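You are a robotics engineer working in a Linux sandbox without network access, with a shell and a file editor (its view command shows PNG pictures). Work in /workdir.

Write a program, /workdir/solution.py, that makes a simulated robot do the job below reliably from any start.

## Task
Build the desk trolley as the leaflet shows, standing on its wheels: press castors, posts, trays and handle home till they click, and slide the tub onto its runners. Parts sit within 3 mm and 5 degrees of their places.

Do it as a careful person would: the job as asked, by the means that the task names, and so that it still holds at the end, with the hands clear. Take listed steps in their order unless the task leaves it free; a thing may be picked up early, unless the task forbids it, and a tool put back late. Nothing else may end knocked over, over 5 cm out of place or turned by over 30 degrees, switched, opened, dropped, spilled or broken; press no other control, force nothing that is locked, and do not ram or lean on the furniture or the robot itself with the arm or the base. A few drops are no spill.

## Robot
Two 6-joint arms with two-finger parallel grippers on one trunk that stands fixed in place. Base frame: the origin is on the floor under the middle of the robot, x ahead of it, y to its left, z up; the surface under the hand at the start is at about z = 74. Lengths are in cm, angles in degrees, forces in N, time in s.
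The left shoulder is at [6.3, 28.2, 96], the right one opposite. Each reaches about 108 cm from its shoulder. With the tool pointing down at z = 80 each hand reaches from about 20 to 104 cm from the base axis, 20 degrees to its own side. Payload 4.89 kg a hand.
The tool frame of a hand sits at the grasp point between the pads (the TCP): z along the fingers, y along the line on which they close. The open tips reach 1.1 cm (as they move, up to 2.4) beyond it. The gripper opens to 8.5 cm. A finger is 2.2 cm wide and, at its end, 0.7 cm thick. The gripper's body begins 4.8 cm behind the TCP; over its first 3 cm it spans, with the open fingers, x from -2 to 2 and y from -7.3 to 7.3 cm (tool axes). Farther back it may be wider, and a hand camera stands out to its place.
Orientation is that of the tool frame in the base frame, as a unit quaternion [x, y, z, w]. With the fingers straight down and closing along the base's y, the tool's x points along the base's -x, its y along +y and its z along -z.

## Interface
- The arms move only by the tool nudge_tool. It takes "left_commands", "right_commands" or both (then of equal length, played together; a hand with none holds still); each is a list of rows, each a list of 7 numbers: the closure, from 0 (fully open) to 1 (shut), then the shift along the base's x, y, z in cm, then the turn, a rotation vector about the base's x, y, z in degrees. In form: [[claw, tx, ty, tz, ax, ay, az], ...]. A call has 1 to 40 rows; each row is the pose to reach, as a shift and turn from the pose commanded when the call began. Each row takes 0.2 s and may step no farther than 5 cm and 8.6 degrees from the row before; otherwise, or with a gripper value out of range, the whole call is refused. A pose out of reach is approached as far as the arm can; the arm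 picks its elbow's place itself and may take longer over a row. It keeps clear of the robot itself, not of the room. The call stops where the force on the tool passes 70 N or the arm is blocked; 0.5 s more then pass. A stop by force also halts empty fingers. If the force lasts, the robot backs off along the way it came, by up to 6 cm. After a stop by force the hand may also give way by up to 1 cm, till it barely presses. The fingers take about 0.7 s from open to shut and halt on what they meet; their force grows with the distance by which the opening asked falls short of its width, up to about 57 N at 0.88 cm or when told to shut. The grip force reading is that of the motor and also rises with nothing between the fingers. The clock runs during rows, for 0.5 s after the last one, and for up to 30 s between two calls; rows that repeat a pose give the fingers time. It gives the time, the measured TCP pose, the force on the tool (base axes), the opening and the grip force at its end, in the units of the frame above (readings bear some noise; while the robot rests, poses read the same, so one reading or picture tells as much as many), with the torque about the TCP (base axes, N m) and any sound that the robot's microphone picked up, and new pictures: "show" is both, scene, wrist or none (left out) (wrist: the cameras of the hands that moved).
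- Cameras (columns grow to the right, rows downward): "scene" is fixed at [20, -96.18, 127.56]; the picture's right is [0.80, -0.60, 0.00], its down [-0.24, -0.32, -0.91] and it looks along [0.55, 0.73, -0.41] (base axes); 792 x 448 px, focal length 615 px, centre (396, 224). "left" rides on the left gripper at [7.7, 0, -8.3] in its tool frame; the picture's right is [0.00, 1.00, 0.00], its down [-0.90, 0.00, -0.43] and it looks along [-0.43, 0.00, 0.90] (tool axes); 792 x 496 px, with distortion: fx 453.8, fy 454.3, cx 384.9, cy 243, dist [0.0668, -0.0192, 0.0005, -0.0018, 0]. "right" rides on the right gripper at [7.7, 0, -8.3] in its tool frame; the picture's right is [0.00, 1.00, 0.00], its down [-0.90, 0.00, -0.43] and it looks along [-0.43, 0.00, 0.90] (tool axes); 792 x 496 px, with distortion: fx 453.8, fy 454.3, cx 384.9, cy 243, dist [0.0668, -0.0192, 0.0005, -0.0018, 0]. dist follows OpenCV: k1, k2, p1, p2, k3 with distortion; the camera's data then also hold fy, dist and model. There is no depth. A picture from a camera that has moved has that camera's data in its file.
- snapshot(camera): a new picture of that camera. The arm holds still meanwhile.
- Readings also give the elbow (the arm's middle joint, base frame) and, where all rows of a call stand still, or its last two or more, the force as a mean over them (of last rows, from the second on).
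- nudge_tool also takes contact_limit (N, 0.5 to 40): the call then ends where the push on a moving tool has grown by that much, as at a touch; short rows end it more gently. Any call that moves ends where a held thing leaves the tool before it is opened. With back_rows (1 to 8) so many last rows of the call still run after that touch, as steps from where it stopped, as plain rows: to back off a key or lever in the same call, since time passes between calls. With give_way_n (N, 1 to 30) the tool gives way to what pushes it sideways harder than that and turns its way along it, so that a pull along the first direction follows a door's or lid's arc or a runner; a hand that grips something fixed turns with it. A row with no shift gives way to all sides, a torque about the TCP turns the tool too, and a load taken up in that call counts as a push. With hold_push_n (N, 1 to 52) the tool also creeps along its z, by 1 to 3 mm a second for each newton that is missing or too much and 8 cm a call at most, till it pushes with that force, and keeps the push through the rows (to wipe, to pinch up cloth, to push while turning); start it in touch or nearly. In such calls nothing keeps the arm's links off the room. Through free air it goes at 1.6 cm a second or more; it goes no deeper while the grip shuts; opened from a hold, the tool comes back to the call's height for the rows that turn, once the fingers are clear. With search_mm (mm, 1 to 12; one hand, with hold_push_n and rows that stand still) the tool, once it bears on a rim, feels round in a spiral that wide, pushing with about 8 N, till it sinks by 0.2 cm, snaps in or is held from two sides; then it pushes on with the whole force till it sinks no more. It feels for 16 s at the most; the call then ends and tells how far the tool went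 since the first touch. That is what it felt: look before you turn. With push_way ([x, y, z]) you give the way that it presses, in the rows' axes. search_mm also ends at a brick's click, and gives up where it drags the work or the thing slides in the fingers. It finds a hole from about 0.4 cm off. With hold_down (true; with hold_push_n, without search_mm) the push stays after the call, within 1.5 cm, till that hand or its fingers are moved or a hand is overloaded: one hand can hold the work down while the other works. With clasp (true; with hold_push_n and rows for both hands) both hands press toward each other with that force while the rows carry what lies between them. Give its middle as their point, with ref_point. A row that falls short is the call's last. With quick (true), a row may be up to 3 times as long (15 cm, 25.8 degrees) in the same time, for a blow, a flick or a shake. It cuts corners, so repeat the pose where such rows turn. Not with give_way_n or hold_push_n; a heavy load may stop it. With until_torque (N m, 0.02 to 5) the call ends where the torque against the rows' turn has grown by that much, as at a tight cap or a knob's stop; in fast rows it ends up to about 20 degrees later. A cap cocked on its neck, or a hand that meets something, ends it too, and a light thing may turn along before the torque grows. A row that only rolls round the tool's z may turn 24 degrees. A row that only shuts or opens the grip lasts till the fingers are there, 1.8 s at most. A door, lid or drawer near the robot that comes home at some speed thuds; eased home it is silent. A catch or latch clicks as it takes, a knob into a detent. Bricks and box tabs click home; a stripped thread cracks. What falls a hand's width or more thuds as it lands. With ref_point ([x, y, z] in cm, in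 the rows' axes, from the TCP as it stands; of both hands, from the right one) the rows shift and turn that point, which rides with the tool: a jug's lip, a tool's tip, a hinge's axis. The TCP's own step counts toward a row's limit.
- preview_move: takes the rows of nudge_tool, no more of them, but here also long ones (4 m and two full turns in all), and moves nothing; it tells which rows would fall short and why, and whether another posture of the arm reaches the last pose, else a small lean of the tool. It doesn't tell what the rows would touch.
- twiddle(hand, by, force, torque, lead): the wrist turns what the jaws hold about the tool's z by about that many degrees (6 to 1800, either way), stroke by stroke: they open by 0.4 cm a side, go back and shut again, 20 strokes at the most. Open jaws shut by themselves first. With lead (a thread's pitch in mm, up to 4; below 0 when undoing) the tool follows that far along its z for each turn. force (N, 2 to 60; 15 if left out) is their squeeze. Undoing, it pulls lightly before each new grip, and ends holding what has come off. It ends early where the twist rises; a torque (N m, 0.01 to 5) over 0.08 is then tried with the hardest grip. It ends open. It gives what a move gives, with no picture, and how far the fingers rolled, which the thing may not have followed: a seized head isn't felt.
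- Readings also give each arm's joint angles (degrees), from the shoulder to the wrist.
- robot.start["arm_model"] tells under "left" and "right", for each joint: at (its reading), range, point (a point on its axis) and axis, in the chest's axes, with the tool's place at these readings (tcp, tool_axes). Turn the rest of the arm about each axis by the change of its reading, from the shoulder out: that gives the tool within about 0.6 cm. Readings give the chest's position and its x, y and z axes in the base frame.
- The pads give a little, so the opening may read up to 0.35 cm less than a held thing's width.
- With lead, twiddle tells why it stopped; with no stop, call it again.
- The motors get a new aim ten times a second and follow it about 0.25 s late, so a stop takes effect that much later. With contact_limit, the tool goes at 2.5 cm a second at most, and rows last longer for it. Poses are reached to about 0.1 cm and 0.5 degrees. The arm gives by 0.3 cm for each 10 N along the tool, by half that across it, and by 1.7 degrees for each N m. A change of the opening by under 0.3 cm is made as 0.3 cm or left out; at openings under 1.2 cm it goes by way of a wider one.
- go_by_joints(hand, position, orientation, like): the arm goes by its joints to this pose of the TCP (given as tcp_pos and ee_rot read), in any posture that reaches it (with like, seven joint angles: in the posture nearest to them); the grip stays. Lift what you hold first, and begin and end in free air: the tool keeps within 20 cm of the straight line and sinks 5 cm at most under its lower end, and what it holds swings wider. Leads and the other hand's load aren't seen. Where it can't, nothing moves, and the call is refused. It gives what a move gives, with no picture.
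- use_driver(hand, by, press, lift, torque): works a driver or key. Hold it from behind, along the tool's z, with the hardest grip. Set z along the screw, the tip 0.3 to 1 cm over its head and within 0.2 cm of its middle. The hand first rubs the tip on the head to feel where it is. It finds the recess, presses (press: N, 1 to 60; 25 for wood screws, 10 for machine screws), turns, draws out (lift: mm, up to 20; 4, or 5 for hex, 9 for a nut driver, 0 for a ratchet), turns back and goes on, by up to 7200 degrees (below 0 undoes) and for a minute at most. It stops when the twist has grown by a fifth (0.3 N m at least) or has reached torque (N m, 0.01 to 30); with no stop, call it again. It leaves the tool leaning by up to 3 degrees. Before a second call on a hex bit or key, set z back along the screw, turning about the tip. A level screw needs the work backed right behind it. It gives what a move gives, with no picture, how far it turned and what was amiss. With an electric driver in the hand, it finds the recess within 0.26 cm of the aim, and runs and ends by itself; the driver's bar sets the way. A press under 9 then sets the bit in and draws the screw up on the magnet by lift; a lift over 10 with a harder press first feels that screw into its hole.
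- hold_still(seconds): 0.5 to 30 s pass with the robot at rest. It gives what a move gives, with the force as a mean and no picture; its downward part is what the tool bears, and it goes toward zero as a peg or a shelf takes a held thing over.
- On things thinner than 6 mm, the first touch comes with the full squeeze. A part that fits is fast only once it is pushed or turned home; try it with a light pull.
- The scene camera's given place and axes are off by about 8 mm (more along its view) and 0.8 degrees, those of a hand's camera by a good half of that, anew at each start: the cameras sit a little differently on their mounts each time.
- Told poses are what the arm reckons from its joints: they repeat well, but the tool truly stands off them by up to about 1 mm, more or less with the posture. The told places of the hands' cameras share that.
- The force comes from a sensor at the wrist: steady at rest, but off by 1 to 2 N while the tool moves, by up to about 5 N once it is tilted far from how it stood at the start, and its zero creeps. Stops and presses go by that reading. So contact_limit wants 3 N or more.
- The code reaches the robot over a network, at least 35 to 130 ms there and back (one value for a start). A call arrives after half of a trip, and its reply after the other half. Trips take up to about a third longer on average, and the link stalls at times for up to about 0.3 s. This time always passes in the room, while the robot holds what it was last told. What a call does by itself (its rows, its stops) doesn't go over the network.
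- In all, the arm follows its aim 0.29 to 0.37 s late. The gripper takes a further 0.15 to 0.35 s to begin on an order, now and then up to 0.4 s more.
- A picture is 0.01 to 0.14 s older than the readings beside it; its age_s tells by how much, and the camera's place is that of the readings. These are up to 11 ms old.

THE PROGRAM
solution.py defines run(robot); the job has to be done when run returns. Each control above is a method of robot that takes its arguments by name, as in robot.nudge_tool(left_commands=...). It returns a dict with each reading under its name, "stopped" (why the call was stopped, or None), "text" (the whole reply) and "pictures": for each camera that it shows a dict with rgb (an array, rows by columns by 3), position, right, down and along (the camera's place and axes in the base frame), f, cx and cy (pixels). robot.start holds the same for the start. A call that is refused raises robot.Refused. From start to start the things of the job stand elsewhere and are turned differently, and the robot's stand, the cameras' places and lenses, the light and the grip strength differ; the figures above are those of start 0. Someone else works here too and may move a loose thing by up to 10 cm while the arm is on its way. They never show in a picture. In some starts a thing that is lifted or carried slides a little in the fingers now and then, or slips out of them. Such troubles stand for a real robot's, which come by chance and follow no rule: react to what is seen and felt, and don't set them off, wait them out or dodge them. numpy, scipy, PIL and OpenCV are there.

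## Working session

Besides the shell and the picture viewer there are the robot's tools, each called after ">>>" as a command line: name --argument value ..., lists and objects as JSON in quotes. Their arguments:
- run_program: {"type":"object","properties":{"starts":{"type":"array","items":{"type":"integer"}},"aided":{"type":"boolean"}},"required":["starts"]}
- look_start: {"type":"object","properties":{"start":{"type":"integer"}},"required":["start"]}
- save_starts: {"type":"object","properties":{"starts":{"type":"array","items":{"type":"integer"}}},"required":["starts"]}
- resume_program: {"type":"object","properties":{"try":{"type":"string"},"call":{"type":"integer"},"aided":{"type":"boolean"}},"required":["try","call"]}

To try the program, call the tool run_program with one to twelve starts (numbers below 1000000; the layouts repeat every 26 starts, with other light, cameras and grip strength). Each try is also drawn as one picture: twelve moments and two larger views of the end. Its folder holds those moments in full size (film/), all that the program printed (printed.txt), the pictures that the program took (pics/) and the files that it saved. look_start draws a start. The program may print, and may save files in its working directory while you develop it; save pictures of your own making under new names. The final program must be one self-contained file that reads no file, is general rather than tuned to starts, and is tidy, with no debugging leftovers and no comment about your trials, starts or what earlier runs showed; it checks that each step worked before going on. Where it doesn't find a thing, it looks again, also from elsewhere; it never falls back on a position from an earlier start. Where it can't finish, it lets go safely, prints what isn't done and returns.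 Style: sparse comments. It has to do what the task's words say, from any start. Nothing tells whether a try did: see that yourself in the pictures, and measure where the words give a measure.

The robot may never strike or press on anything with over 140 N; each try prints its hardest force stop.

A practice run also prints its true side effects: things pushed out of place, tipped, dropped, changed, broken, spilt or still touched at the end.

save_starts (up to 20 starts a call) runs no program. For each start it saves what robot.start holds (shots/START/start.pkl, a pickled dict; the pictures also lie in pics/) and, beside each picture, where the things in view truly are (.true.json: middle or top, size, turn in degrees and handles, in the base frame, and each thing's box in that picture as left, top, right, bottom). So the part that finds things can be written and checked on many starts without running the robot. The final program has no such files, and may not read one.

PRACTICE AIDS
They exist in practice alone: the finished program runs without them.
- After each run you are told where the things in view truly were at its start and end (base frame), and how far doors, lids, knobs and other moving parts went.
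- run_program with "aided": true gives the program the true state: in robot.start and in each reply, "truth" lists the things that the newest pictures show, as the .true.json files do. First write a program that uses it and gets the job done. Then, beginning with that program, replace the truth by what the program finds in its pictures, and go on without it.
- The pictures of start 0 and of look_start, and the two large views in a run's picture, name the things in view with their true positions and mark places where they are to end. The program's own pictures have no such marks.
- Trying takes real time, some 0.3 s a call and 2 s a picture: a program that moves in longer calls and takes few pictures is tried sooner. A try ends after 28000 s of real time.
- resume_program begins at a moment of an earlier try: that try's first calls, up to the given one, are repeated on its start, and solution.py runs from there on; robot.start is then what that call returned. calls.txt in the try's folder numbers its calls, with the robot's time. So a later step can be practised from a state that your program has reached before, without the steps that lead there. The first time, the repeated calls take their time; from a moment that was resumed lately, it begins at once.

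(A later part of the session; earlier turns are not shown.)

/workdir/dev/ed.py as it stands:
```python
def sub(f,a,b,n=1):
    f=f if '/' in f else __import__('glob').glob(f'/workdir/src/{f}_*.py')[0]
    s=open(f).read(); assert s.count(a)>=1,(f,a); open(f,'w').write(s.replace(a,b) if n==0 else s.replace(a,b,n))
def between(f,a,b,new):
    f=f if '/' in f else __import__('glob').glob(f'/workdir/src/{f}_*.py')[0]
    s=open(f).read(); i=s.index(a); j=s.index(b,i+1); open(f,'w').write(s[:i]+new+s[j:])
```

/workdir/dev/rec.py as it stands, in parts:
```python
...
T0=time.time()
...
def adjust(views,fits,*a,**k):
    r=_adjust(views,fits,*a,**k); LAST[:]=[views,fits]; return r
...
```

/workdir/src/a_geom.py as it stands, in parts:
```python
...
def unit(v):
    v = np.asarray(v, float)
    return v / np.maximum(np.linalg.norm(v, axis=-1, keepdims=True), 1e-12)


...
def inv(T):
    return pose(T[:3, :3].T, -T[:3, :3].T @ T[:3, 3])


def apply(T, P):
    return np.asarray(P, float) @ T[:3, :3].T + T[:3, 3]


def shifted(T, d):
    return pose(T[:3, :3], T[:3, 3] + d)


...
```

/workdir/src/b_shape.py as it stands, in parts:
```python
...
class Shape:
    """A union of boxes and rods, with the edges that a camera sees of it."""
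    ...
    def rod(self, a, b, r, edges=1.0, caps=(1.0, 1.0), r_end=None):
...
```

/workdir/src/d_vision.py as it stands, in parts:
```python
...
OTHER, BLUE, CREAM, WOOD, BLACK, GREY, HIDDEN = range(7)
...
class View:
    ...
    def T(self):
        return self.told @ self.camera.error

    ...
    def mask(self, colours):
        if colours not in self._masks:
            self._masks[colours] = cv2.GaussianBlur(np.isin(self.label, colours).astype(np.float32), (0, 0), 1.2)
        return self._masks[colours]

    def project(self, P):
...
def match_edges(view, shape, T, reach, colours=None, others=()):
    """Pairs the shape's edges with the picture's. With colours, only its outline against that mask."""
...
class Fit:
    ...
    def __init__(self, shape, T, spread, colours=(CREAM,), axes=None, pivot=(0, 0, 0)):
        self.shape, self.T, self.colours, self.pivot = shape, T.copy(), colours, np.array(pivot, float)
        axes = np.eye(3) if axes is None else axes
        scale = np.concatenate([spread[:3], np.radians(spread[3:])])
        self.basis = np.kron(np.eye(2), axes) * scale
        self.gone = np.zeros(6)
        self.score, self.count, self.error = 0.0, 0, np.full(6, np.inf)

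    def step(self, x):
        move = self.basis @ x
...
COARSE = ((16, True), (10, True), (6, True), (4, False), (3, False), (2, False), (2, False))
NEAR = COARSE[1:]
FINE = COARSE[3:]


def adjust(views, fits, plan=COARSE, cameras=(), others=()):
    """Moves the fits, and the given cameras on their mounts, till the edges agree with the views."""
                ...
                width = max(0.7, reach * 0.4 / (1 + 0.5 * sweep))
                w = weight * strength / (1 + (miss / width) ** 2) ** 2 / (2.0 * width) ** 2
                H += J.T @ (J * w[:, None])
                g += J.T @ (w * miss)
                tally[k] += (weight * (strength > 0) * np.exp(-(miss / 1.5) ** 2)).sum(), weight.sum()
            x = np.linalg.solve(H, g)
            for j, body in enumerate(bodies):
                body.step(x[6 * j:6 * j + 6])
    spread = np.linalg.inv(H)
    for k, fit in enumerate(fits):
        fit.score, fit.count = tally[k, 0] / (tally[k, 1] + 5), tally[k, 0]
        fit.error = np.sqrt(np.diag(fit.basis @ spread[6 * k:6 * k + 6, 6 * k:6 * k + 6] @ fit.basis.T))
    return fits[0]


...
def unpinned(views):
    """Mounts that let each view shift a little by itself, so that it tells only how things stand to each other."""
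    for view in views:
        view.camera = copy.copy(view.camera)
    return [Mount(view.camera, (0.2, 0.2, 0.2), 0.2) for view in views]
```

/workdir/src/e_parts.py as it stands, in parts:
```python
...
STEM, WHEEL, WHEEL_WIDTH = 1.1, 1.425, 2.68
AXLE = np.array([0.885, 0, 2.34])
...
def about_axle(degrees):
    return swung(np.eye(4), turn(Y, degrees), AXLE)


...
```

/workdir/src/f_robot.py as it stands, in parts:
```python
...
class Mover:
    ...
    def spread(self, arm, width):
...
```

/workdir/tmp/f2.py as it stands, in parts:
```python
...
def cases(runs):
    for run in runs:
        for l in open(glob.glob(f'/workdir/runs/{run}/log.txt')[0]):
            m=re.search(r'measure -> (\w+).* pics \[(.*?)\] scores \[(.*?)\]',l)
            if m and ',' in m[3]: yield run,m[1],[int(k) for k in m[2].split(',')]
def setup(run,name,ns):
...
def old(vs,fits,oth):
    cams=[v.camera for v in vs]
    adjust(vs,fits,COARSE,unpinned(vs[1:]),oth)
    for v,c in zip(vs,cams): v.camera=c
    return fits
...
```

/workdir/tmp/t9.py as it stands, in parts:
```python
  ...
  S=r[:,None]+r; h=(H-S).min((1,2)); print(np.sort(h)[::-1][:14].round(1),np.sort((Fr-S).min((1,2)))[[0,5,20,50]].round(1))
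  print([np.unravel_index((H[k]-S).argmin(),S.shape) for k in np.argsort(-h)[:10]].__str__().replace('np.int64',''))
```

```bash
cd /workdir/tmp && grep -n -A32 'step 4 ' ../runs/047_start21/log.txt | cut -c1-210; python3 pv.py 047_start21 47 48 49 50 53 54 -k 2 -z 240 -c 3
```

```text
29:[177 p43 45s] == step 4 wall 376
30-[177 p43 45s] mount_castor [ 9.2 -5.7  0. ]
31-[185 p46 46s]    inspect -> castor(83.71 -43.50 74.85 y-27.2 t88.5) pics [43, 45, 44] scores [0.7]
32-[191 p47 47s]    approach -> right castor(83.73 -43.46 74.79 y-24.7 t88.5) G(w2.7 o4.2 c0.60) tool (83.01 -42.09 77.94 y-57.2 t160.4) pics [46] scores [0.56]
33-[193 p47 47s]    close -> 2.74
34-[203 p49 47s]    measure -> castor(81.22 -12.09 81.08 y134.7 t0.7) base(86.83 -21.44 76.64 y89.0 t179.9) hold [ 0.26 -0.02  4.95] swing -20.2 pics [47, 48] scores [0.56, 0.66]
35-[212 p49 47s]    insert -> [0.   0.02 0.15] [-0.1  0.2  0.2] tool (80.03 -10.72 82.68 y133.9 t154.8)
36-[214 p49 47s]    relax (79.99 -10.66 81.98 y133.9 t154.8) [0.  0.2 0.7] False
37-[221 p51 48s]    measure -> castor(81.26 -12.11 81.17 y133.6 t0.7) base(87.38 -22.16 76.64 y88.4 t179.9) hold [ 0.27 -0.1   4.96] swing -16.3 pics [49, 50] scores [0.61, 0.66]
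38-[228 p53 48s]    measure -> castor(81.97 -12.89 80.11 y132.6 t0.8) base(87.37 -22.17 76.65 y88.4 t179.9) hold [ 0.2  -0.11  5.  ] swing -16.4 pics [51, 52] scores [0.63, 0.66]
39-[237 p53 48s]    STOP row 3 (right hand): touch; the  [80.66, -11.34, 83.41] [0.9, 0.4, 0.1]
40-[243 p55 49s]    measure -> castor(81.98 -12.86 81.24 y133.7 t0.2) base(87.13 -21.85 76.66 y88.5 t179.9) hold [ 0.19 -0.12  5.02] swing -14.9 pics [53, 54] scores [0.56, 0.64]
41-[250 p55 49s]    STOP row 3 (right hand): touch; the  [81.0, -11.74, 83.86] [0.4, -0.2, -0.3]
42-[256 p57 49s]    measure -> castor(81.71 -12.54 81.19 y133.7 t0.4) base(87.14 -21.88 76.65 y88.5 t179.9) hold [ 0.16 -0.09  5.05] swing -13.0 pics [55, 56] scores [0.6, 0.64]
43-[265 p57 49s]    STOP row 3 (right hand): touch; the  [80.29, -11.0, 83.33] [1.0, -0.1, -0.6]
44-[271 p59 50s]    measure -> castor(81.68 -12.55 81.25 y133.1 t0.2) base(87.12 -21.85 76.64 y88.6 t179.9) hold [ 0.21 -0.11  5.06] swing -7.7 pics [57, 58] scores [0.67, 0.66]
45-[280 p59 50s]    STOP row 3 (right hand): touch; the  [80.36, -11.01, 83.35] [0.9, 0.1, -0.5]
46-[281 p59 50s] !! insert the castor doesn't go into its place pics [57, 58] scores [0.67, 0.66]
47-[281 p59 50s] recover
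48-[281 p59 50s] put_aside right
49-[281 p59 50s] set_down right (73.50 -15.50 74.73 y-24.7 t88.5)
50-[285 p59 50s]    STOP row 7 (right hand): touch; the  [70.98, -11.66, 78.73] [2.2, 0.1, -1.1]
51-[285 p59 50s]    relax (70.98 -11.66 78.73 y-53.7 t116.4) [1.8 0.4 0.3] False
52-[315 p71 57s]    take_stock -> base(87.09 -21.75 76.60 y88.4 t180.0) shelf(91.55 15.03 74.03 y88.3 t0.0) top(101.42 -51.18 75.11 y-63.7 t0.0) tub(78.57 -57.16 73.96 y91.7 t0.0) handle(86.72 -8.38 75.38 y96.5
53-[315 p71 57s] mount_castor [ 9.2 -5.7  0. ]
54-[323 p74 59s] !! inspect the castor is not where it was pics [73, 71, 72] scores [0.29]
55-[323 p74 59s] recover
56-[348 p86 64s]    take_stock -> base(87.07 -21.74 76.60 y88.4 t180.0) shelf(91.53 15.03 74.04 y88.3 t0.0) top(101.41 -51.17 75.11 y-63.7 t0.0) tub(78.56 -57.15 73.97 y91.7 t0.0) handle(86.69 -8.38 75.39 y96.5
57-[348 p86 64s] mount_castor [ 9.2 -5.7  0. ]
58-[354 p89 65s]    inspect -> castor(71.35 -11.96 74.88 y142.6 t64.9) pics [86, 87, 88] scores [0.79]
59-[362 p90 66s]    approach -> right castor(71.35 -11.98 74.81 y141.6 t65.0) G(w3.1 o4.6 c1.00) tool (72.43 -9.36 76.91 y-126.0 t149.6) pics [89] scores [0.8]
60-[364 p90 66s]    close -> 3.31
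61-[372 p92 67s]    measure -> castor(81.65 -12.35 81.22 y133.2 t0.9) base(87.17 -21.68 76.58 y88.5 t179.9) hold [ 1.32 -0.89  3.18]  pics [90, 91] scores [0.83, 0.68]
```

View /workdir/tmp/a.png

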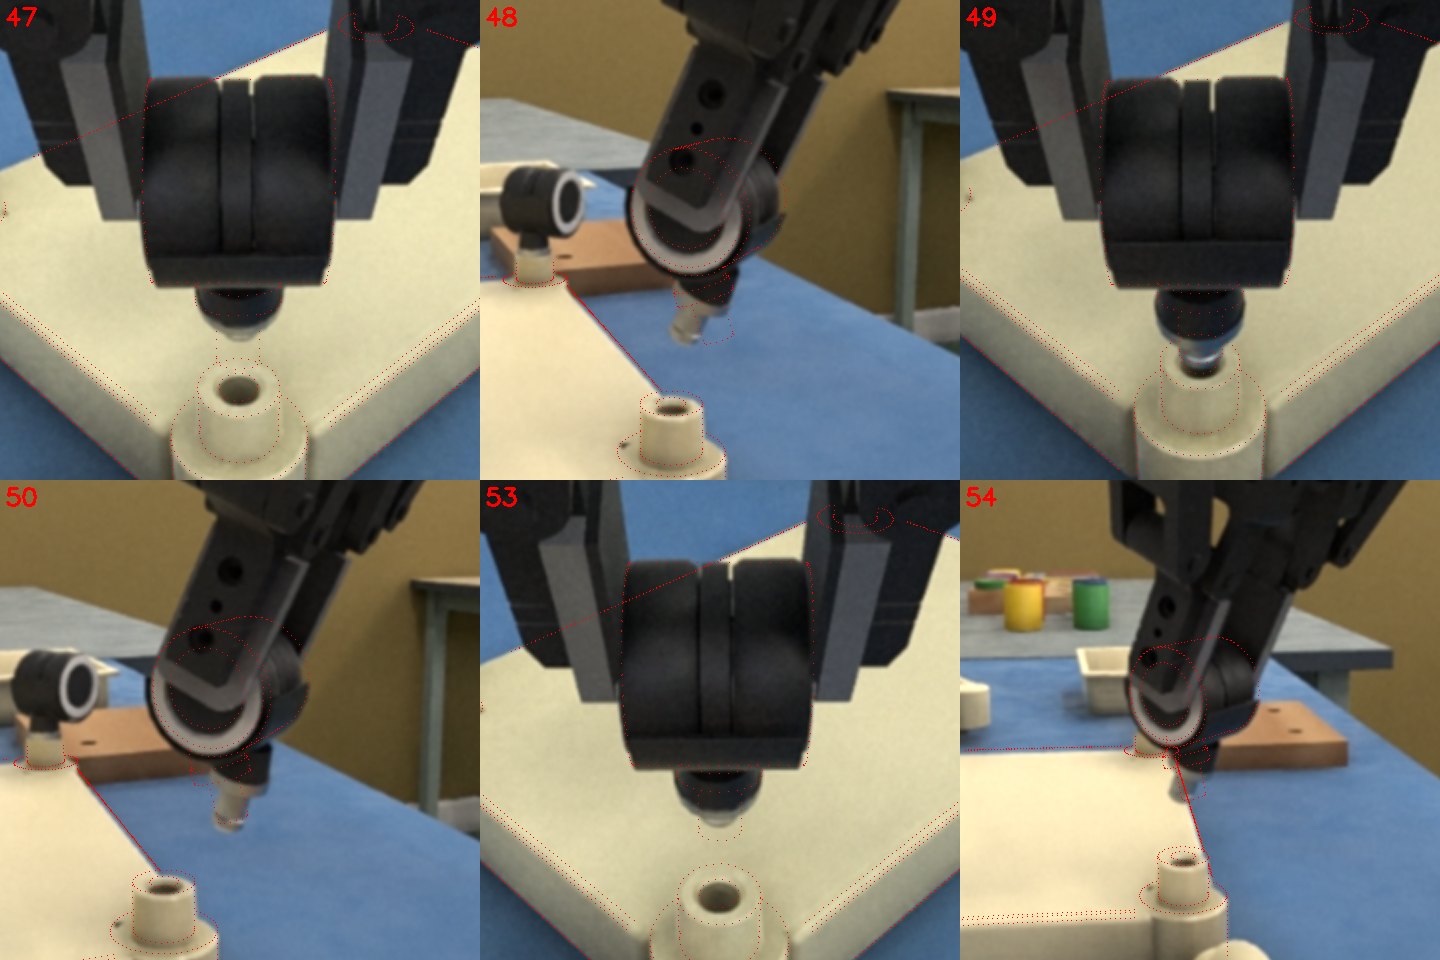

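```bash
cd /workdir && PYTHONPATH=dev python3 - <<'E'
from ed import *
sub('d','''            self._masks[colours] = cv2.GaussianBlur(np.isin(self.label, colours).astype(np.float32), (0, 0), 1.2)
''','''            doubtful = 0.5 * (self.label == GREY) * (CREAM in colours)
            mask = np.maximum(np.isin(self.label, colours), doubtful).astype(np.float32)
            self._masks[colours] = cv2.GaussianBlur(mask, (0, 0), 1.2)
''')
sub('d','''        self.score, self.count, self.error = 0.0, 0, np.full(6, np.inf)

''','''        self.score = 0.0

    def at(self, T):
        fit = copy.copy(self)
        fit.T, fit.gone = T, np.zeros(6)
        return fit

''')
sub('d','''    spread = np.linalg.inv(H)
    for k, fit in enumerate(fits):
        fit.score, fit.count = tally[k, 0] / (tally[k, 1] + 5), tally[k, 0]
        fit.error = np.sqrt(np.diag(fit.basis @ spread[6 * k:6 * k + 6, 6 * k:6 * k + 6] @ fit.basis.T))
    return fits[0]
''','''    for fit, (agreeing, total) in zip(fits, tally):
        fit.score = agreeing / (total + 5)
    return fits[0]


def jogged(fit):
    """Poses a little to each side, along the two axes that the fit is most free in."""
    ways = sorted(fit.basis[:3, :3].T, key=np.linalg.norm)[1:]
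    return [shifted(fit.T, k * min(0.3, 0.7 * np.linalg.norm(way)) * unit(way)) for way in ways for k in (-1, 1)]


def refit(views, fit, others=(), plan=COARSE, starts=jogged):
    """The best fit from several starts, since edges that run side by side can mislead one."""
    tried = lambda T, plan: adjust(views, [fit.at(T)], plan, others=others)
    best = max(tried(fit.T, plan), tried(fit.T, CLOSE), key=SCORE)
    for _ in range(2):
        if best.score > 0.2 and (best.score < 0.78 or starts is not jogged):
            before, best = best, max([best] + [tried(T, FINE) for T in starts(best)], key=SCORE)
            if best.score < before.score + 0.02:
                break
    return best
''')
sub('d','''FINE = COARSE[3:]
''','''FINE = COARSE[3:]
CLOSE = ((6, False),) + FINE
SCORE = lambda fit: fit.score
''')
E
grep -n '\.count\|\.error\b' src/*.py | grep -v camera
cd tmp && cat > f3.py <<'E'
from f2 import *
def swings(fit): return [fit.T@about_axle(a) for a in (-18,-12,-6,6,12,18)]
def new(vs,fits,oth,sw,final=FINE):
    cams=[v.camera for v in vs]
    a=refit(vs,fits[0],oth+[(fits[1].shape,fits[1].T)],starts=swings if sw else jogged)
    b=refit(vs,fits[1],oth+[(a.shape,a.T)])
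    f=[a.at(a.T),b.at(b.T)]
    adjust(vs,f,final,unpinned(vs[1:]),oth)
    for v,c in zip(vs,cams): v.camera=c
    return f
if __name__=='__main__':
    runs=sorted(os.path.basename(r) for r in glob.glob('/workdir/runs/047*')); part=int(sys.argv[1])
    E={'old':[],'new':[]}; TT={'old':0,'new':0}
    C=[c for k,c in enumerate(cases(runs)) if c[1]!='post' or k%3==0]
    for run,name,ns in C[part::2]:
        vs,mk,oth,rel=setup(run,name,ns); sw=name=='castor' and abs(vs[0].d['w'][vs[0].d['cam']]-2.7)<0.15
        res={}
        for m,f in (('old',lambda x: old(vs,x,oth)),('new',lambda x: new(vs,x,oth,sw))):
            r=np.random.default_rng(0); t=time.process_time(); res[m]=[f(mk(r)) for _ in range(3)]; TT[m]+=time.process_time()-t
        tot=lambda f: f[0].score+f[1].score
        best=max(res['old']+res['new'],key=tot)
        e=lambda f: np.linalg.norm((rel(f)-rel(best))[:,:2],axis=1).max()
        for m in res: E[m]+=[e(f) for f in res[m]]
        if max(map(e,res['new']))>0.06: print(run,name,ns,'best %.2f %.2f'%(best[0].score,best[1].score),*[(m,['%.2f/%.2f'%(e(f),tot(f)) for f in res[m]]) for m in res])
    for m in E: print(m,len(E[m]),[(np.array(E[m])>x).sum() for x in (.03,.06,.12,.25)],'%.2f s'%(TT[m]/len(E[m])))
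E
export OMP_NUM_THREADS=1; time (python3 f3.py 0 > /tmp/o0 & python3 f3.py 1 > /tmp/o1; wait); cat /tmp/o0 /tmp/o1 | sed 's/np.int64//g'
```

```text
src/d_vision.py:11:        self.error = np.eye(4)
047_start21 castor [49, 50] best 0.67 0.64 ('old', ['1.50/1.28', '1.50/1.26', '1.82/1.21']) ('new', ['0.83/1.27', '0.00/1.31', '1.46/1.28'])
047_start21 castor [53, 54] best 0.66 0.67 ('old', ['0.46/1.22', '0.48/1.22', '0.82/1.18']) ('new', ['0.16/1.31', '0.00/1.33', '0.16/1.31'])
047_start21 castor [57, 58] best 0.67 0.66 ('old', ['1.00/1.32', '1.00/1.31', '1.41/1.24']) ('new', ['0.00/1.34', '1.00/1.32', '0.00/1.34'])
047_start21 post [109, 110] best 0.76 0.73 ('old', ['0.02/1.45', '0.00/1.49', '0.08/1.46']) ('new', ['0.00/1.49', '0.03/1.48', '0.12/1.46'])
047_start21 top [134, 135, 136] best 0.68 0.69 ('old', ['0.05/1.37', '0.06/1.34', '0.10/1.34']) ('new', ['0.02/1.37', '0.09/1.34', '0.00/1.37'])
047_start21 tub [158, 159, 160] best 0.62 0.69 ('old', ['0.00/1.31', '0.21/1.31', '0.21/1.31']) ('new', ['0.09/1.30', '0.10/1.30', '0.10/1.30'])
047_start25 handle [149, 150, 151] best 0.64 0.63 ('old', ['0.01/1.28', '0.00/1.28', '0.01/1.27']) ('new', ['0.07/1.23', '0.07/1.23', '0.03/1.23'])
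047_start25 tub [163, 164, 165] best 0.60 0.67 ('old', ['0.31/1.24', '0.31/1.21', '0.31/1.24']) ('new', ['0.13/1.25', '0.00/1.27', '0.12/1.27'])
047_start4 castor [52, 53] best 0.71 0.69 ('old', ['0.46/1.14', '0.47/1.12', '0.47/1.11']) ('new', ['0.59/1.23', '0.00/1.40', '0.00/1.40'])
047_start4 castor [56, 57] best 0.71 0.70 ('old', ['0.47/1.16', '0.46/1.17', '0.47/1.15']) ('new', ['0.62/1.24', '0.00/1.41', '0.00/1.41'])
047_start5 tub [134, 135, 136] best 0.67 0.73 ('old', ['0.17/1.24', '0.14/1.24', '0.12/1.31']) ('new', ['0.00/1.40', '0.11/1.37', '0.11/1.37'])
047_start8 castor [29, 30] best 0.72 0.69 ('old', ['0.02/1.40', '0.00/1.41', '0.04/1.33']) ('new', ['0.10/1.34', '0.02/1.36', '0.03/1.38'])
047_start8 castor [61, 62] best 0.75 0.73 ('old', ['0.08/1.41', '0.09/1.40', '0.08/1.41']) ('new', ['0.00/1.48', '0.02/1.48', '0.12/1.41'])
047_start8 post [79, 80] best 0.78 0.60 ('old', ['0.02/1.37', '0.11/1.33', '0.11/1.31']) ('new', ['0.00/1.38', '0.12/1.33', '0.01/1.37'])
047_start8 tub [134, 135, 136] best 0.70 0.64 ('old', ['0.33/1.24', '0.33/1.23', '0.33/1.24']) ('new', ['0.18/1.32', '0.35/1.27', '0.00/1.34'])
047_start9 castor [77, 78] best 0.81 0.72 ('old', ['0.03/1.43', '0.06/1.52', '0.00/1.53']) ('new', ['0.06/1.53', '0.07/1.53', '0.07/1.53'])
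old 99 [(59), (46), (31), (25)] 0.38 s
new 99 [(34), (26), (11), (6)] 1.74 s
047_start21 castor [51, 52] best 0.65 0.67 ('old', ['0.03/1.28', '0.03/1.29', '0.18/1.26']) ('new', ['0.00/1.32', '0.01/1.31', '0.36/1.31'])
047_start21 castor [55, 56] best 0.67 0.68 ('old', ['1.85/1.32', '2.13/1.25', '2.65/1.26']) ('new', ['0.00/1.34', '1.84/1.34', '0.79/1.34'])
047_start21 shelf [115, 116, 117] best 0.61 0.73 ('old', ['0.01/1.33', '0.00/1.33', '0.00/1.34']) ('new', ['0.12/1.33', '0.27/1.26', '0.36/1.28'])
047_start25 post [127, 128] best 0.76 0.66 ('old', ['0.05/1.36', '0.07/1.37', '0.04/1.35']) ('new', ['0.00/1.42', '0.06/1.39', '0.00/1.42'])
047_start25 handle [146, 147, 148] best 0.63 0.64 ('old', ['0.02/1.26', '0.00/1.27', '0.00/1.27']) ('new', ['0.04/1.24', '0.16/1.24', '0.16/1.23'])
047_start25 tub [160, 161, 162] best 0.67 0.74 ('old', ['0.05/1.38', '0.10/1.36', '0.09/1.37']) ('new', ['0.12/1.37', '0.00/1.42', '0.10/1.38'])
047_start4 castor [50, 51] best 0.70 0.69 ('old', ['0.48/1.22', '0.48/1.21', '0.48/1.21']) ('new', ['0.69/1.26', '0.00/1.40', '0.00/1.40'])
047_start4 castor [54, 55] best 0.72 0.69 ('old', ['0.47/1.18', '0.46/1.16', '0.47/1.16']) ('new', ['0.61/1.24', '0.00/1.41', '0.00/1.41'])
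047_start5 shelf [85, 86, 87] best 0.66 0.74 ('old', ['0.13/1.35', '0.11/1.35', '0.11/1.35']) ('new', ['0.13/1.34', '0.00/1.41', '0.17/1.34'])
047_start5 tub [128, 129, 130] best 0.66 0.74 ('old', ['0.08/1.22', '0.02/1.36', '0.23/1.31']) ('new', ['0.00/1.40', '0.08/1.29', '0.11/1.32'])
047_start8 top [107, 108, 109] best 0.72 0.69 ('old', ['0.11/1.37', '0.10/1.37', '0.11/1.37']) ('new', ['0.00/1.41', '0.14/1.41', '0.01/1.41'])
047_start8 tub [128, 129, 130] best 0.69 0.68 ('old', ['0.17/1.31', '0.18/1.31', '0.10/1.30']) ('new', ['0.00/1.37', '0.07/1.28', '0.13/1.33'])
047_start8 tub [140, 141, 142] best 0.74 0.70 ('old', ['0.10/1.36', '0.06/1.39', '0.01/1.39']) ('new', ['0.00/1.44', '0.12/1.33', '0.11/1.33'])
old 96 [(53), (41), (22), (13)] 0.39 s
new 96 [(28), (22), (15), (7)] 1.83 s
real	3m51.126s
user	7m13.312s
sys	0m2.766s
```

```bash
cd /workdir/tmp && cat > f4.py <<'E'
from f2 import *
def stem():
    s = Shape().rod(-STEM * Z, 0 * Z, 0.38, caps=(1, 0)).rod(0 * Z, 0.34 * Z, 0.735)
    return s.rod(0.34 * Z, 1.3 * Z, 0.69, caps=(0, 0), r_end=0.6)
S=stem(); W=Shape().rod(AXLE - 1.33 * Y, AXLE + 1.33 * Y, WHEEL)
runs=sorted(os.path.basename(r) for r in glob.glob('/workdir/runs/047*'))
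for run,name,ns in cases(runs):
    if name!='castor' or run[-2:] not in('21','t4'): continue
    vs,mk,oth,rel=setup(run,name,ns)
    if abs(vs[0].d['w'][vs[0].d['cam']]-2.7)>0.15: continue
    f=mk(); T=f[0].T; sw=np.degrees(np.arctan2(-T[2,0],T[2,2])); T0=T@about_axle(-sw)
    for v in vs:
        row=[]
        for a in range(-40,9,3):
            P,n,t,w,s=match_edges(v,S,T0@about_axle(a),3,None,[(W,T0)])
            miss=t-(v.project(apply(T0@about_axle(a),P))*n).sum(1)
            row.append((w*s*np.exp(-(miss/2)**2)).sum()/(w.sum()+5))
        print(run[4:],v.n,'%3.0f'%sw,' '.join('%2d'%(100*x) for x in row),-40+3*np.argmax(row),len(P))
E
python3 f4.py; python3 pv.py 047_start21 48 50 52 54 56 58 -k 4 -z 110 -c 3 -raw
```

```text
start21 29 -27  7 11 23 47 57 56 34 23 21 16 14 12 11  9  9  8  8 -28 73
start21 30 -27 23 30 47 56 63 60 52 43 38 34 28 27 26 22 22 21 30 -28 35
start21 35 -18  7 16 23 27 35 52 45 68 65 47 38 40 41 36 35 32 28 -19 74
start21 36 -18 20 20 28 30 40 35 34 44 35 35 42 44 44 51 52 34 33 2 38
start21 41 -24 11 13 13 31 45 59 53 33 27 21 17 15 14 12 10 10 10 -25 68
start21 42 -24 26 30 32 43 50 52 45 31 26 26 27 28 35 35 34 33 30 -25 38
start21 47 -20 28 31 29 31 37 38 39 28 28 28 23 39 31 31 16 15 19 -22 21
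start21 48 -20 17 17 19 23 19 23 26 22 25 29 33 33 36 26 26 27 33 -4 40
start21 49 -16 28 33 39 49 46 52 45 34 45 36 32 35 15 18 15 11 27 -25 20
start21 50 -16 21 23 22 29 27 26 31 32 40 33 26 27 32 33 28 25 27 -16 39
start21 51 -16 26 27 37 49 52 50 45 36 46 35 34 38 16 17 15 16 25 -28 20
start21 52 -16 21 22 26 34 37 37 30 31 38 28 17 22 26 27 29 23 26 -16 33
start21 53 -15 25 26 25 29 31 36 33 24 28 29 37 41 28 28 17 14 21 -7 20
start21 54 -15 23 20 24 22 27 31 31 26 25 33 37 43 41 28 34 30 38 -7 32
start21 55 -13 31 30 31 34 35 40 30 22 26 28 44 35 27 21 15 12 24 -10 20
start21 56 -13 18 18 17 19 21 25 32 32 28 34 40 39 34 29 32 30 31 -10 32
start21 57  -8 24 27 30 32 32 35 31 22 26 25 28 41 25 29 16 14 25 -7 20
start21 58  -8 17 16 18 18 23 28 33 35 32 26 35 39 40 33 32 36 38 -4 32
start4 30 -25  7 10 17 42 41 63 50 35 30 26 19 15 14 14 13 12 13 -25 76
start4 31 -25 33 30 32 45 55 55 46 41 37 39 28 25 20 30  6  0  0 -25 0
start4 36 -25 16 19 25 40 44 64 46 34 32 24 20 16 15 13 12 10 10 -25 76
start4 37 -25 18 20 28 49 74 64 47 35 36 40 38 25 31 35 42 30 31 -28 15
start4 42 -11 14 14 23 30 24 26 25 27 37 55 56 43 35 34 29 29 21 -10 27
start4 43 -11 21 25 30 16 21 25 31 37 50 63 40 28 22 25 20 21 22 -13 43
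start4 48 -13 10 19 27 25 28 28 26 28 34 51 47 46 19 10 13 15  4 -13 3
start4 49 -13 20 26 26 19 19 22 21 30 59 57 41 30 26 28 23 26 25 -16 42
start4 50  -9 10 13 16 17 22 26 20 28 30 55 37 49 25 13 17 21  2 -13 3
start4 51  -9 18 11 11  8 13 18 33 37 49 66 32 24 18 26 24 20 21 -13 42
start4 52  -9  9 11 14 12 20 21 20 27 28 51 40 43 20 12 11 16 13 -13 3
start4 53  -9 25 25 24 17 21 29 37 42 47 66 39 29 25 35 35 36 29 -13 42
start4 54 -10  8 10 16 14 20 25 21 27 29 57 42 44 20 15 18 24  5 -13 3
start4 55 -10 26 23 22 16 18 25 40 39 51 66 37 26 20 26 38 34 32 -13 42
start4 56  -9  6 10 14 11 19 21 23 24 29 51 36 43 19 12 11 22  3 -13 3
start4 57  -9 25 25 24 17 18 30 40 43 59 64 35 27 28 33 35 34 31 -13 42
```

View /workdir/tmp/a.png

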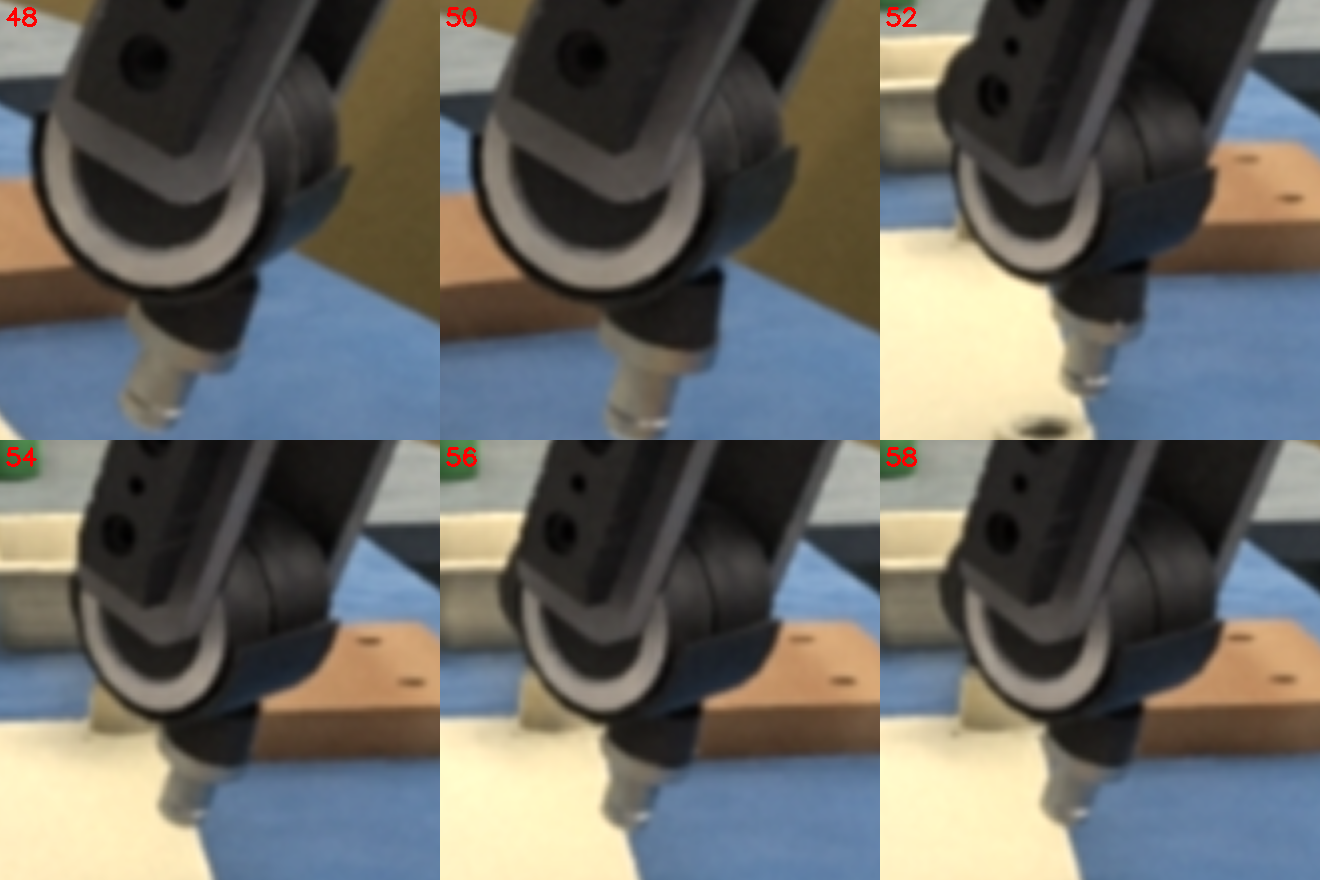

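```bash
cd /workdir/tmp && python3 pv.py 047_start21 43 44 45 46 -k 3 -z 130 -c 4 && cp a.png b.png && python3 pv.py 047_start21 43 44 45 46 -k 3 -z 130 -c 4 -raw && python3 -c "
import cv2,numpy as np
cv2.imwrite('a.png',np.vstack([cv2.imread('a.png'),cv2.imread('b.png')]))"; python3 - <<'E'
import json,glob
for f in glob.glob('/workdir/shots/21/pics/*scene*.true.json')+glob.glob('/workdir/shots/21/*scene*.true.json'):
    d=json.load(open(f)); 
    for t in (d if isinstance(d,list) else d.get('things',d)):
        if 'castor' in str(t)[:60]: print(t)
E
```

```text
{'name': 'small castor', 'centre': [84.0, -43.9, 74.7], 'size': [1.5, 1.5, 1.5], 'yaw': 122.0, 'tilt': 52, 'foot_top_z': [73.6, 75.7], 'box': [390, 306, 401, 317]}
{'name': 'small castor', 'centre': [88.1, -39.6, 74.7], 'size': [1.5, 1.5, 1.5], 'yaw': -134.0, 'tilt': 52, 'foot_top_z': [73.6, 75.7]}
{'name': 'small castor', 'centre': [68.7, -20.1, 74.7], 'size': [1.5, 1.5, 1.5], 'yaw': 91.0, 'tilt': 52, 'foot_top_z': [73.6, 75.7], 'box': [239, 264, 248, 274]}
```

View /workdir/tmp/a.png

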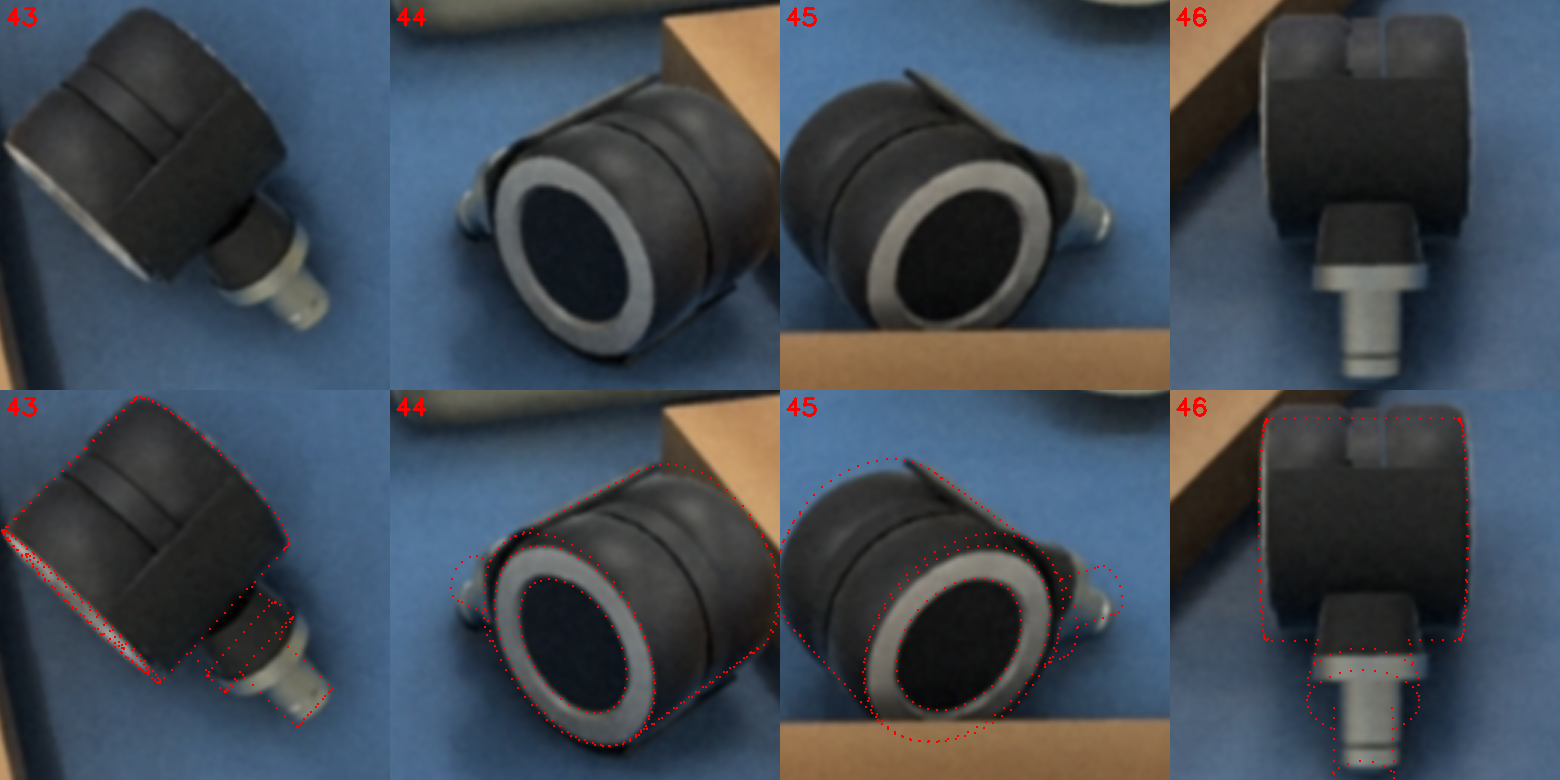

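```bash
cd /workdir/tmp && grep -hE '!!|take_stock|inspect -> castor' ../runs/047_start9/log.txt | sed -E 's/base\(.*handle\([^)]*\)//' | cut -c1-200 | head -40; for s in 8 25; do grep -hE '!!|take_stock' ../runs/047_start$s/log.txt | sed -E 's/base\(.*handle\([^)]*\)//'| cut -c1-260; done;  python3 pv.py 047_start9 94 95 96 97 -k 2 -z 200 -c 4
```

```text
[55 p26 29s]    take_stock ->  castor(65.16 -7.92 75.03 y81.7 t49.8) castor(86.94 -22.78 75.21 y-126.6 t92.1) castor(61.21 -26.56 75.33 y82.6 t50.1) castor(56.71 -26.38 74.97 y113.3 t50.8) 3 8
[61 p29 33s]    inspect -> castor(65.12 -7.91 75.02 y84.0 t52.6) pics [26, 28, 27] scores [0.77]
[102 p35 38s]    inspect -> castor(56.73 -26.38 74.99 y110.8 t52.3) pics [34, 32, 33] scores [0.75]
[144 p41 43s] !! inspect the castor is not where it was pics [40, 38, 39] scores [0.23]
[170 p53 49s]    take_stock ->  castor(86.51 -22.39 75.23 y-124.5 t92.1) castor(62.00 -24.63 77.96 y-161.6 t68.8) 3 8
[177 p56 53s]    inspect -> castor(61.36 -22.68 77.43 y-79.5 t54.4) pics [55, 53, 54] scores [0.42]
[181 p57 53s] !! approach the castor is not where it was pics [56] scores [0.31]
[208 p69 61s]    take_stock ->  castor(86.51 -22.40 75.25 y-124.3 t92.1) castor(61.20 -26.62 74.94 y96.5 t51.6) 3 8
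[217 p72 67s]    inspect -> castor(86.50 -22.36 75.38 y-124.3 t89.9) pics [71, 69, 70] scores [0.77]
[239 p76 71s]    inspect -> castor(90.67 -17.57 75.41 y-154.5 t89.9) pics [75, 73, 74] scores [0.82]
[276 p82 77s] !! inspect the castor is not where it was pics [79, 80, 81] scores [0.26]
[303 p94 84s]    take_stock ->  castor(61.36 -26.52 74.96 y91.5 t50.5) 3 8
[310 p97 86s]    inspect -> castor(61.55 -22.33 77.31 y-89.9 t55.6) pics [95, 94, 96] scores [0.53]
[314 p98 87s] !! approach the castor is not where it was pics [97] scores [0.41]
[342 p110 93s]    take_stock ->  castor(61.06 -26.43 75.12 y94.2 t49.7) 3 8
[349 p113 95s]    inspect -> castor(61.55 -22.28 77.39 y-91.5 t56.3) pics [111, 110, 112] scores [0.48]
[353 p114 95s] !! approach the castor is not where it was pics [113] scores [0.41]
[380 p126 101s]    take_stock ->  castor(61.30 -26.45 74.94 y90.4 t51.1) 3 8
[387 p129 103s]    inspect -> castor(61.52 -22.29 77.38 y-90.0 t57.3) pics [127, 126, 128] scores [0.55]
[391 p130 104s] !! approach the castor is not where it was pics [129] scores [0.42]
[418 p142 114s]    take_stock ->  castor(61.23 -26.62 75.02 y92.6 t51.6) 3 8
[425 p145 117s]    inspect -> castor(61.54 -22.28 77.76 y-90.3 t65.6) pics [143, 142, 144] scores [0.55]
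[429 p146 117s] !! approach the castor is not where it was pics [145] scores [0.44]
[456 p158 123s]    take_stock ->  castor(60.31 -26.06 75.11 y0.2 t65.1) 3 8
[463 p161 126s]    inspect -> castor(61.25 -22.74 77.16 y-87.1 t47.3) pics [159, 160, 158] scores [0.35]
[467 p162 127s] !! approach the castor is not where it was pics [161] scores [0.44]
[53 p25 29s]    take_stock ->  castor(82.95 -34.58 74.94 y161.4 t49.3) castor(89.67 -37.43 74.89 y-83.1 t51.6) castor(68.22 -28.61 74.91 y-5.8 t52.5) castor(75.92 -55.51 74.82 y-147.8 t50.4) 3 8
[139 p40 45s] !! inspect the castor is not where it was pics [39, 38, 37] scores [0.3]
[165 p52 51s]    take_stock ->  castor(81.76 -34.28 76.14 y163.7 t92.0) castor(75.93 -55.52 74.82 y-147.9 t50.4) 3 8
[53 p25 29s]    take_stock ->  castor(97.08 -31.31 74.91 y-33.1 t51.6) castor(98.72 -11.39 74.90 y-16.6 t52.2) castor(70.25 -21.26 75.48 y-76.2 t96.0) castor(67.73 -22.32 75.66 y122.1 t92.2) 3 8
[139 p40 41s] !! inspect the castor is not where it was pics [39, 37, 38] scores [0.28]
[165 p52 48s]    take_stock ->  castor(70.58 -21.19 75.48 y-73.7 t96.0) castor(67.08 -24.41 75.01 y138.1 t52.1) 3 8
[172 p55 52s] !! inspect the castor is not where it was pics [53, 52, 54] scores [0.27]
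[198 p67 60s]    take_stock ->  castor(70.71 -21.00 75.48 y-73.0 t96.0) castor(67.11 -24.41 74.99 y137.8 t53.2) 3 8
[327 p85 69s] !! approach there is no free way for the arm pics [84] scores [0.95]
[355 p97 74s]    take_stock ->  3 8
```

View /workdir/tmp/a.png

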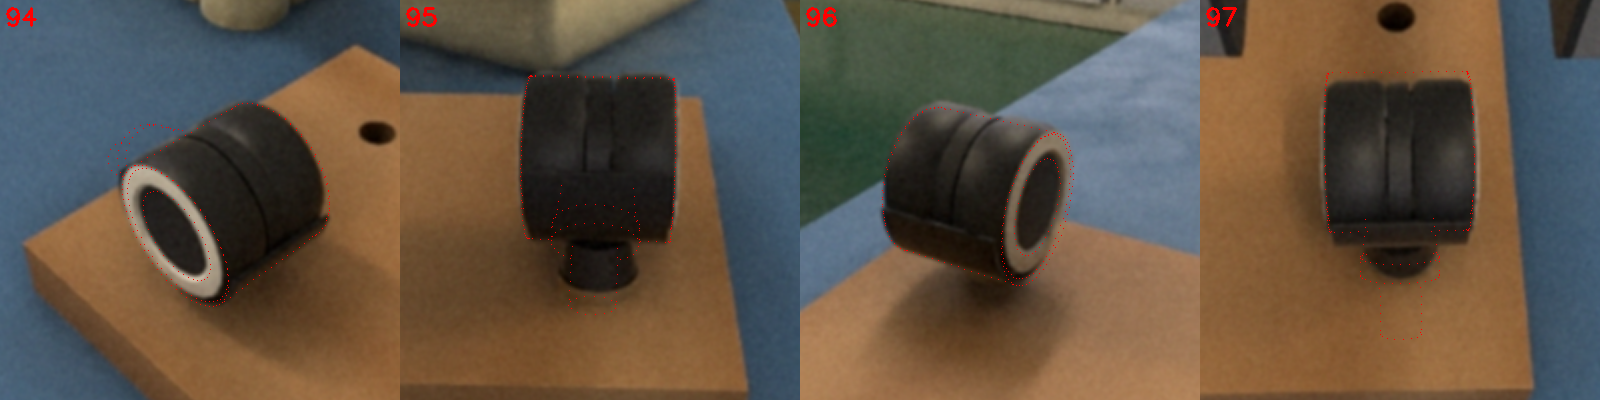

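```bash
cd /workdir/tmp && python3 - <<'E'
import json,glob,collections
for n in range(26):
    S={}
    for f in glob.glob(f'/workdir/shots/{n}/**/*.true.json',recursive=True)+glob.glob(f'/workdir/shots/{n+26}/**/*.true.json',recursive=True):
        d=json.load(open(f))
        for t in (d if isinstance(d,list) else d.get('things',d)):
            if 'castor' in t['name'] and t['size'][0]<3: S[tuple(t['centre'])]=(t['centre'][2],t.get('tilt',0))
    print(n,list(S.values()))
E
python3 pv.py 047_start8 37 38 39 -k 2 -z 200 -c 3; cp a.png b.png; python3 pv.py 047_start25 37 38 39 52 53 54 -k 2 -z 200 -c 3; python3 -c "
import cv2,numpy as np
cv2.imwrite('a.png',np.vstack([cv2.imread('b.png'),cv2.imread('a.png')]))"
```

```text
0 [(74.7, 52), (74.7, 52), (74.7, 52), (74.7, 52)]
1 [(74.7, 52), (74.7, 52), (74.7, 52), (74.7, 52)]
2 [(74.7, 52), (74.7, 52), (74.7, 52)]
3 [(74.7, 52), (74.7, 52), (74.7, 52)]
4 [(74.7, 52), (74.7, 52), (74.7, 52), (74.7, 52)]
5 []
6 [(74.7, 52), (74.7, 52), (74.7, 52)]
7 [(74.7, 52), (74.6, 67), (74.7, 52), (75.3, 90)]
8 [(74.7, 52), (74.7, 52), (74.7, 52), (74.7, 52)]
9 [(75.3, 90), (74.7, 52), (74.7, 52)]
10 [(74.7, 52), (74.7, 52), (74.6, 67)]
11 [(74.7, 52), (74.7, 52)]
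12 [(74.7, 52), (74.7, 52), (74.7, 52), (74.7, 52)]
13 [(74.7, 52), (74.7, 52), (74.7, 52), (74.7, 52)]
14 [(74.6, 65), (74.7, 52), (74.7, 52), (74.6, 65)]
15 [(74.7, 52), (74.7, 52), (74.7, 52), (74.6, 67)]
16 [(74.7, 52), (74.7, 52), (74.7, 52), (74.7, 52)]
17 [(74.7, 52), (74.7, 52), (74.6, 67), (74.7, 52)]
18 [(74.7, 52), (74.7, 52), (74.7, 52), (74.7, 52)]
19 [(74.6, 67), (74.7, 52), (74.7, 52), (74.7, 52)]
20 [(74.7, 52), (74.7, 52), (74.7, 52), (74.7, 52)]
21 [(74.7, 52), (74.7, 52), (74.7, 52)]
22 [(74.7, 52), (74.7, 52), (74.7, 52), (74.7, 52)]
23 [(74.7, 52), (74.7, 52), (74.7, 52), (74.7, 52)]
24 [(74.7, 52), (74.7, 52), (74.6, 65), (74.7, 52)]
25 [(74.7, 52), (74.7, 52), (74.7, 52), (74.7, 52)]
```

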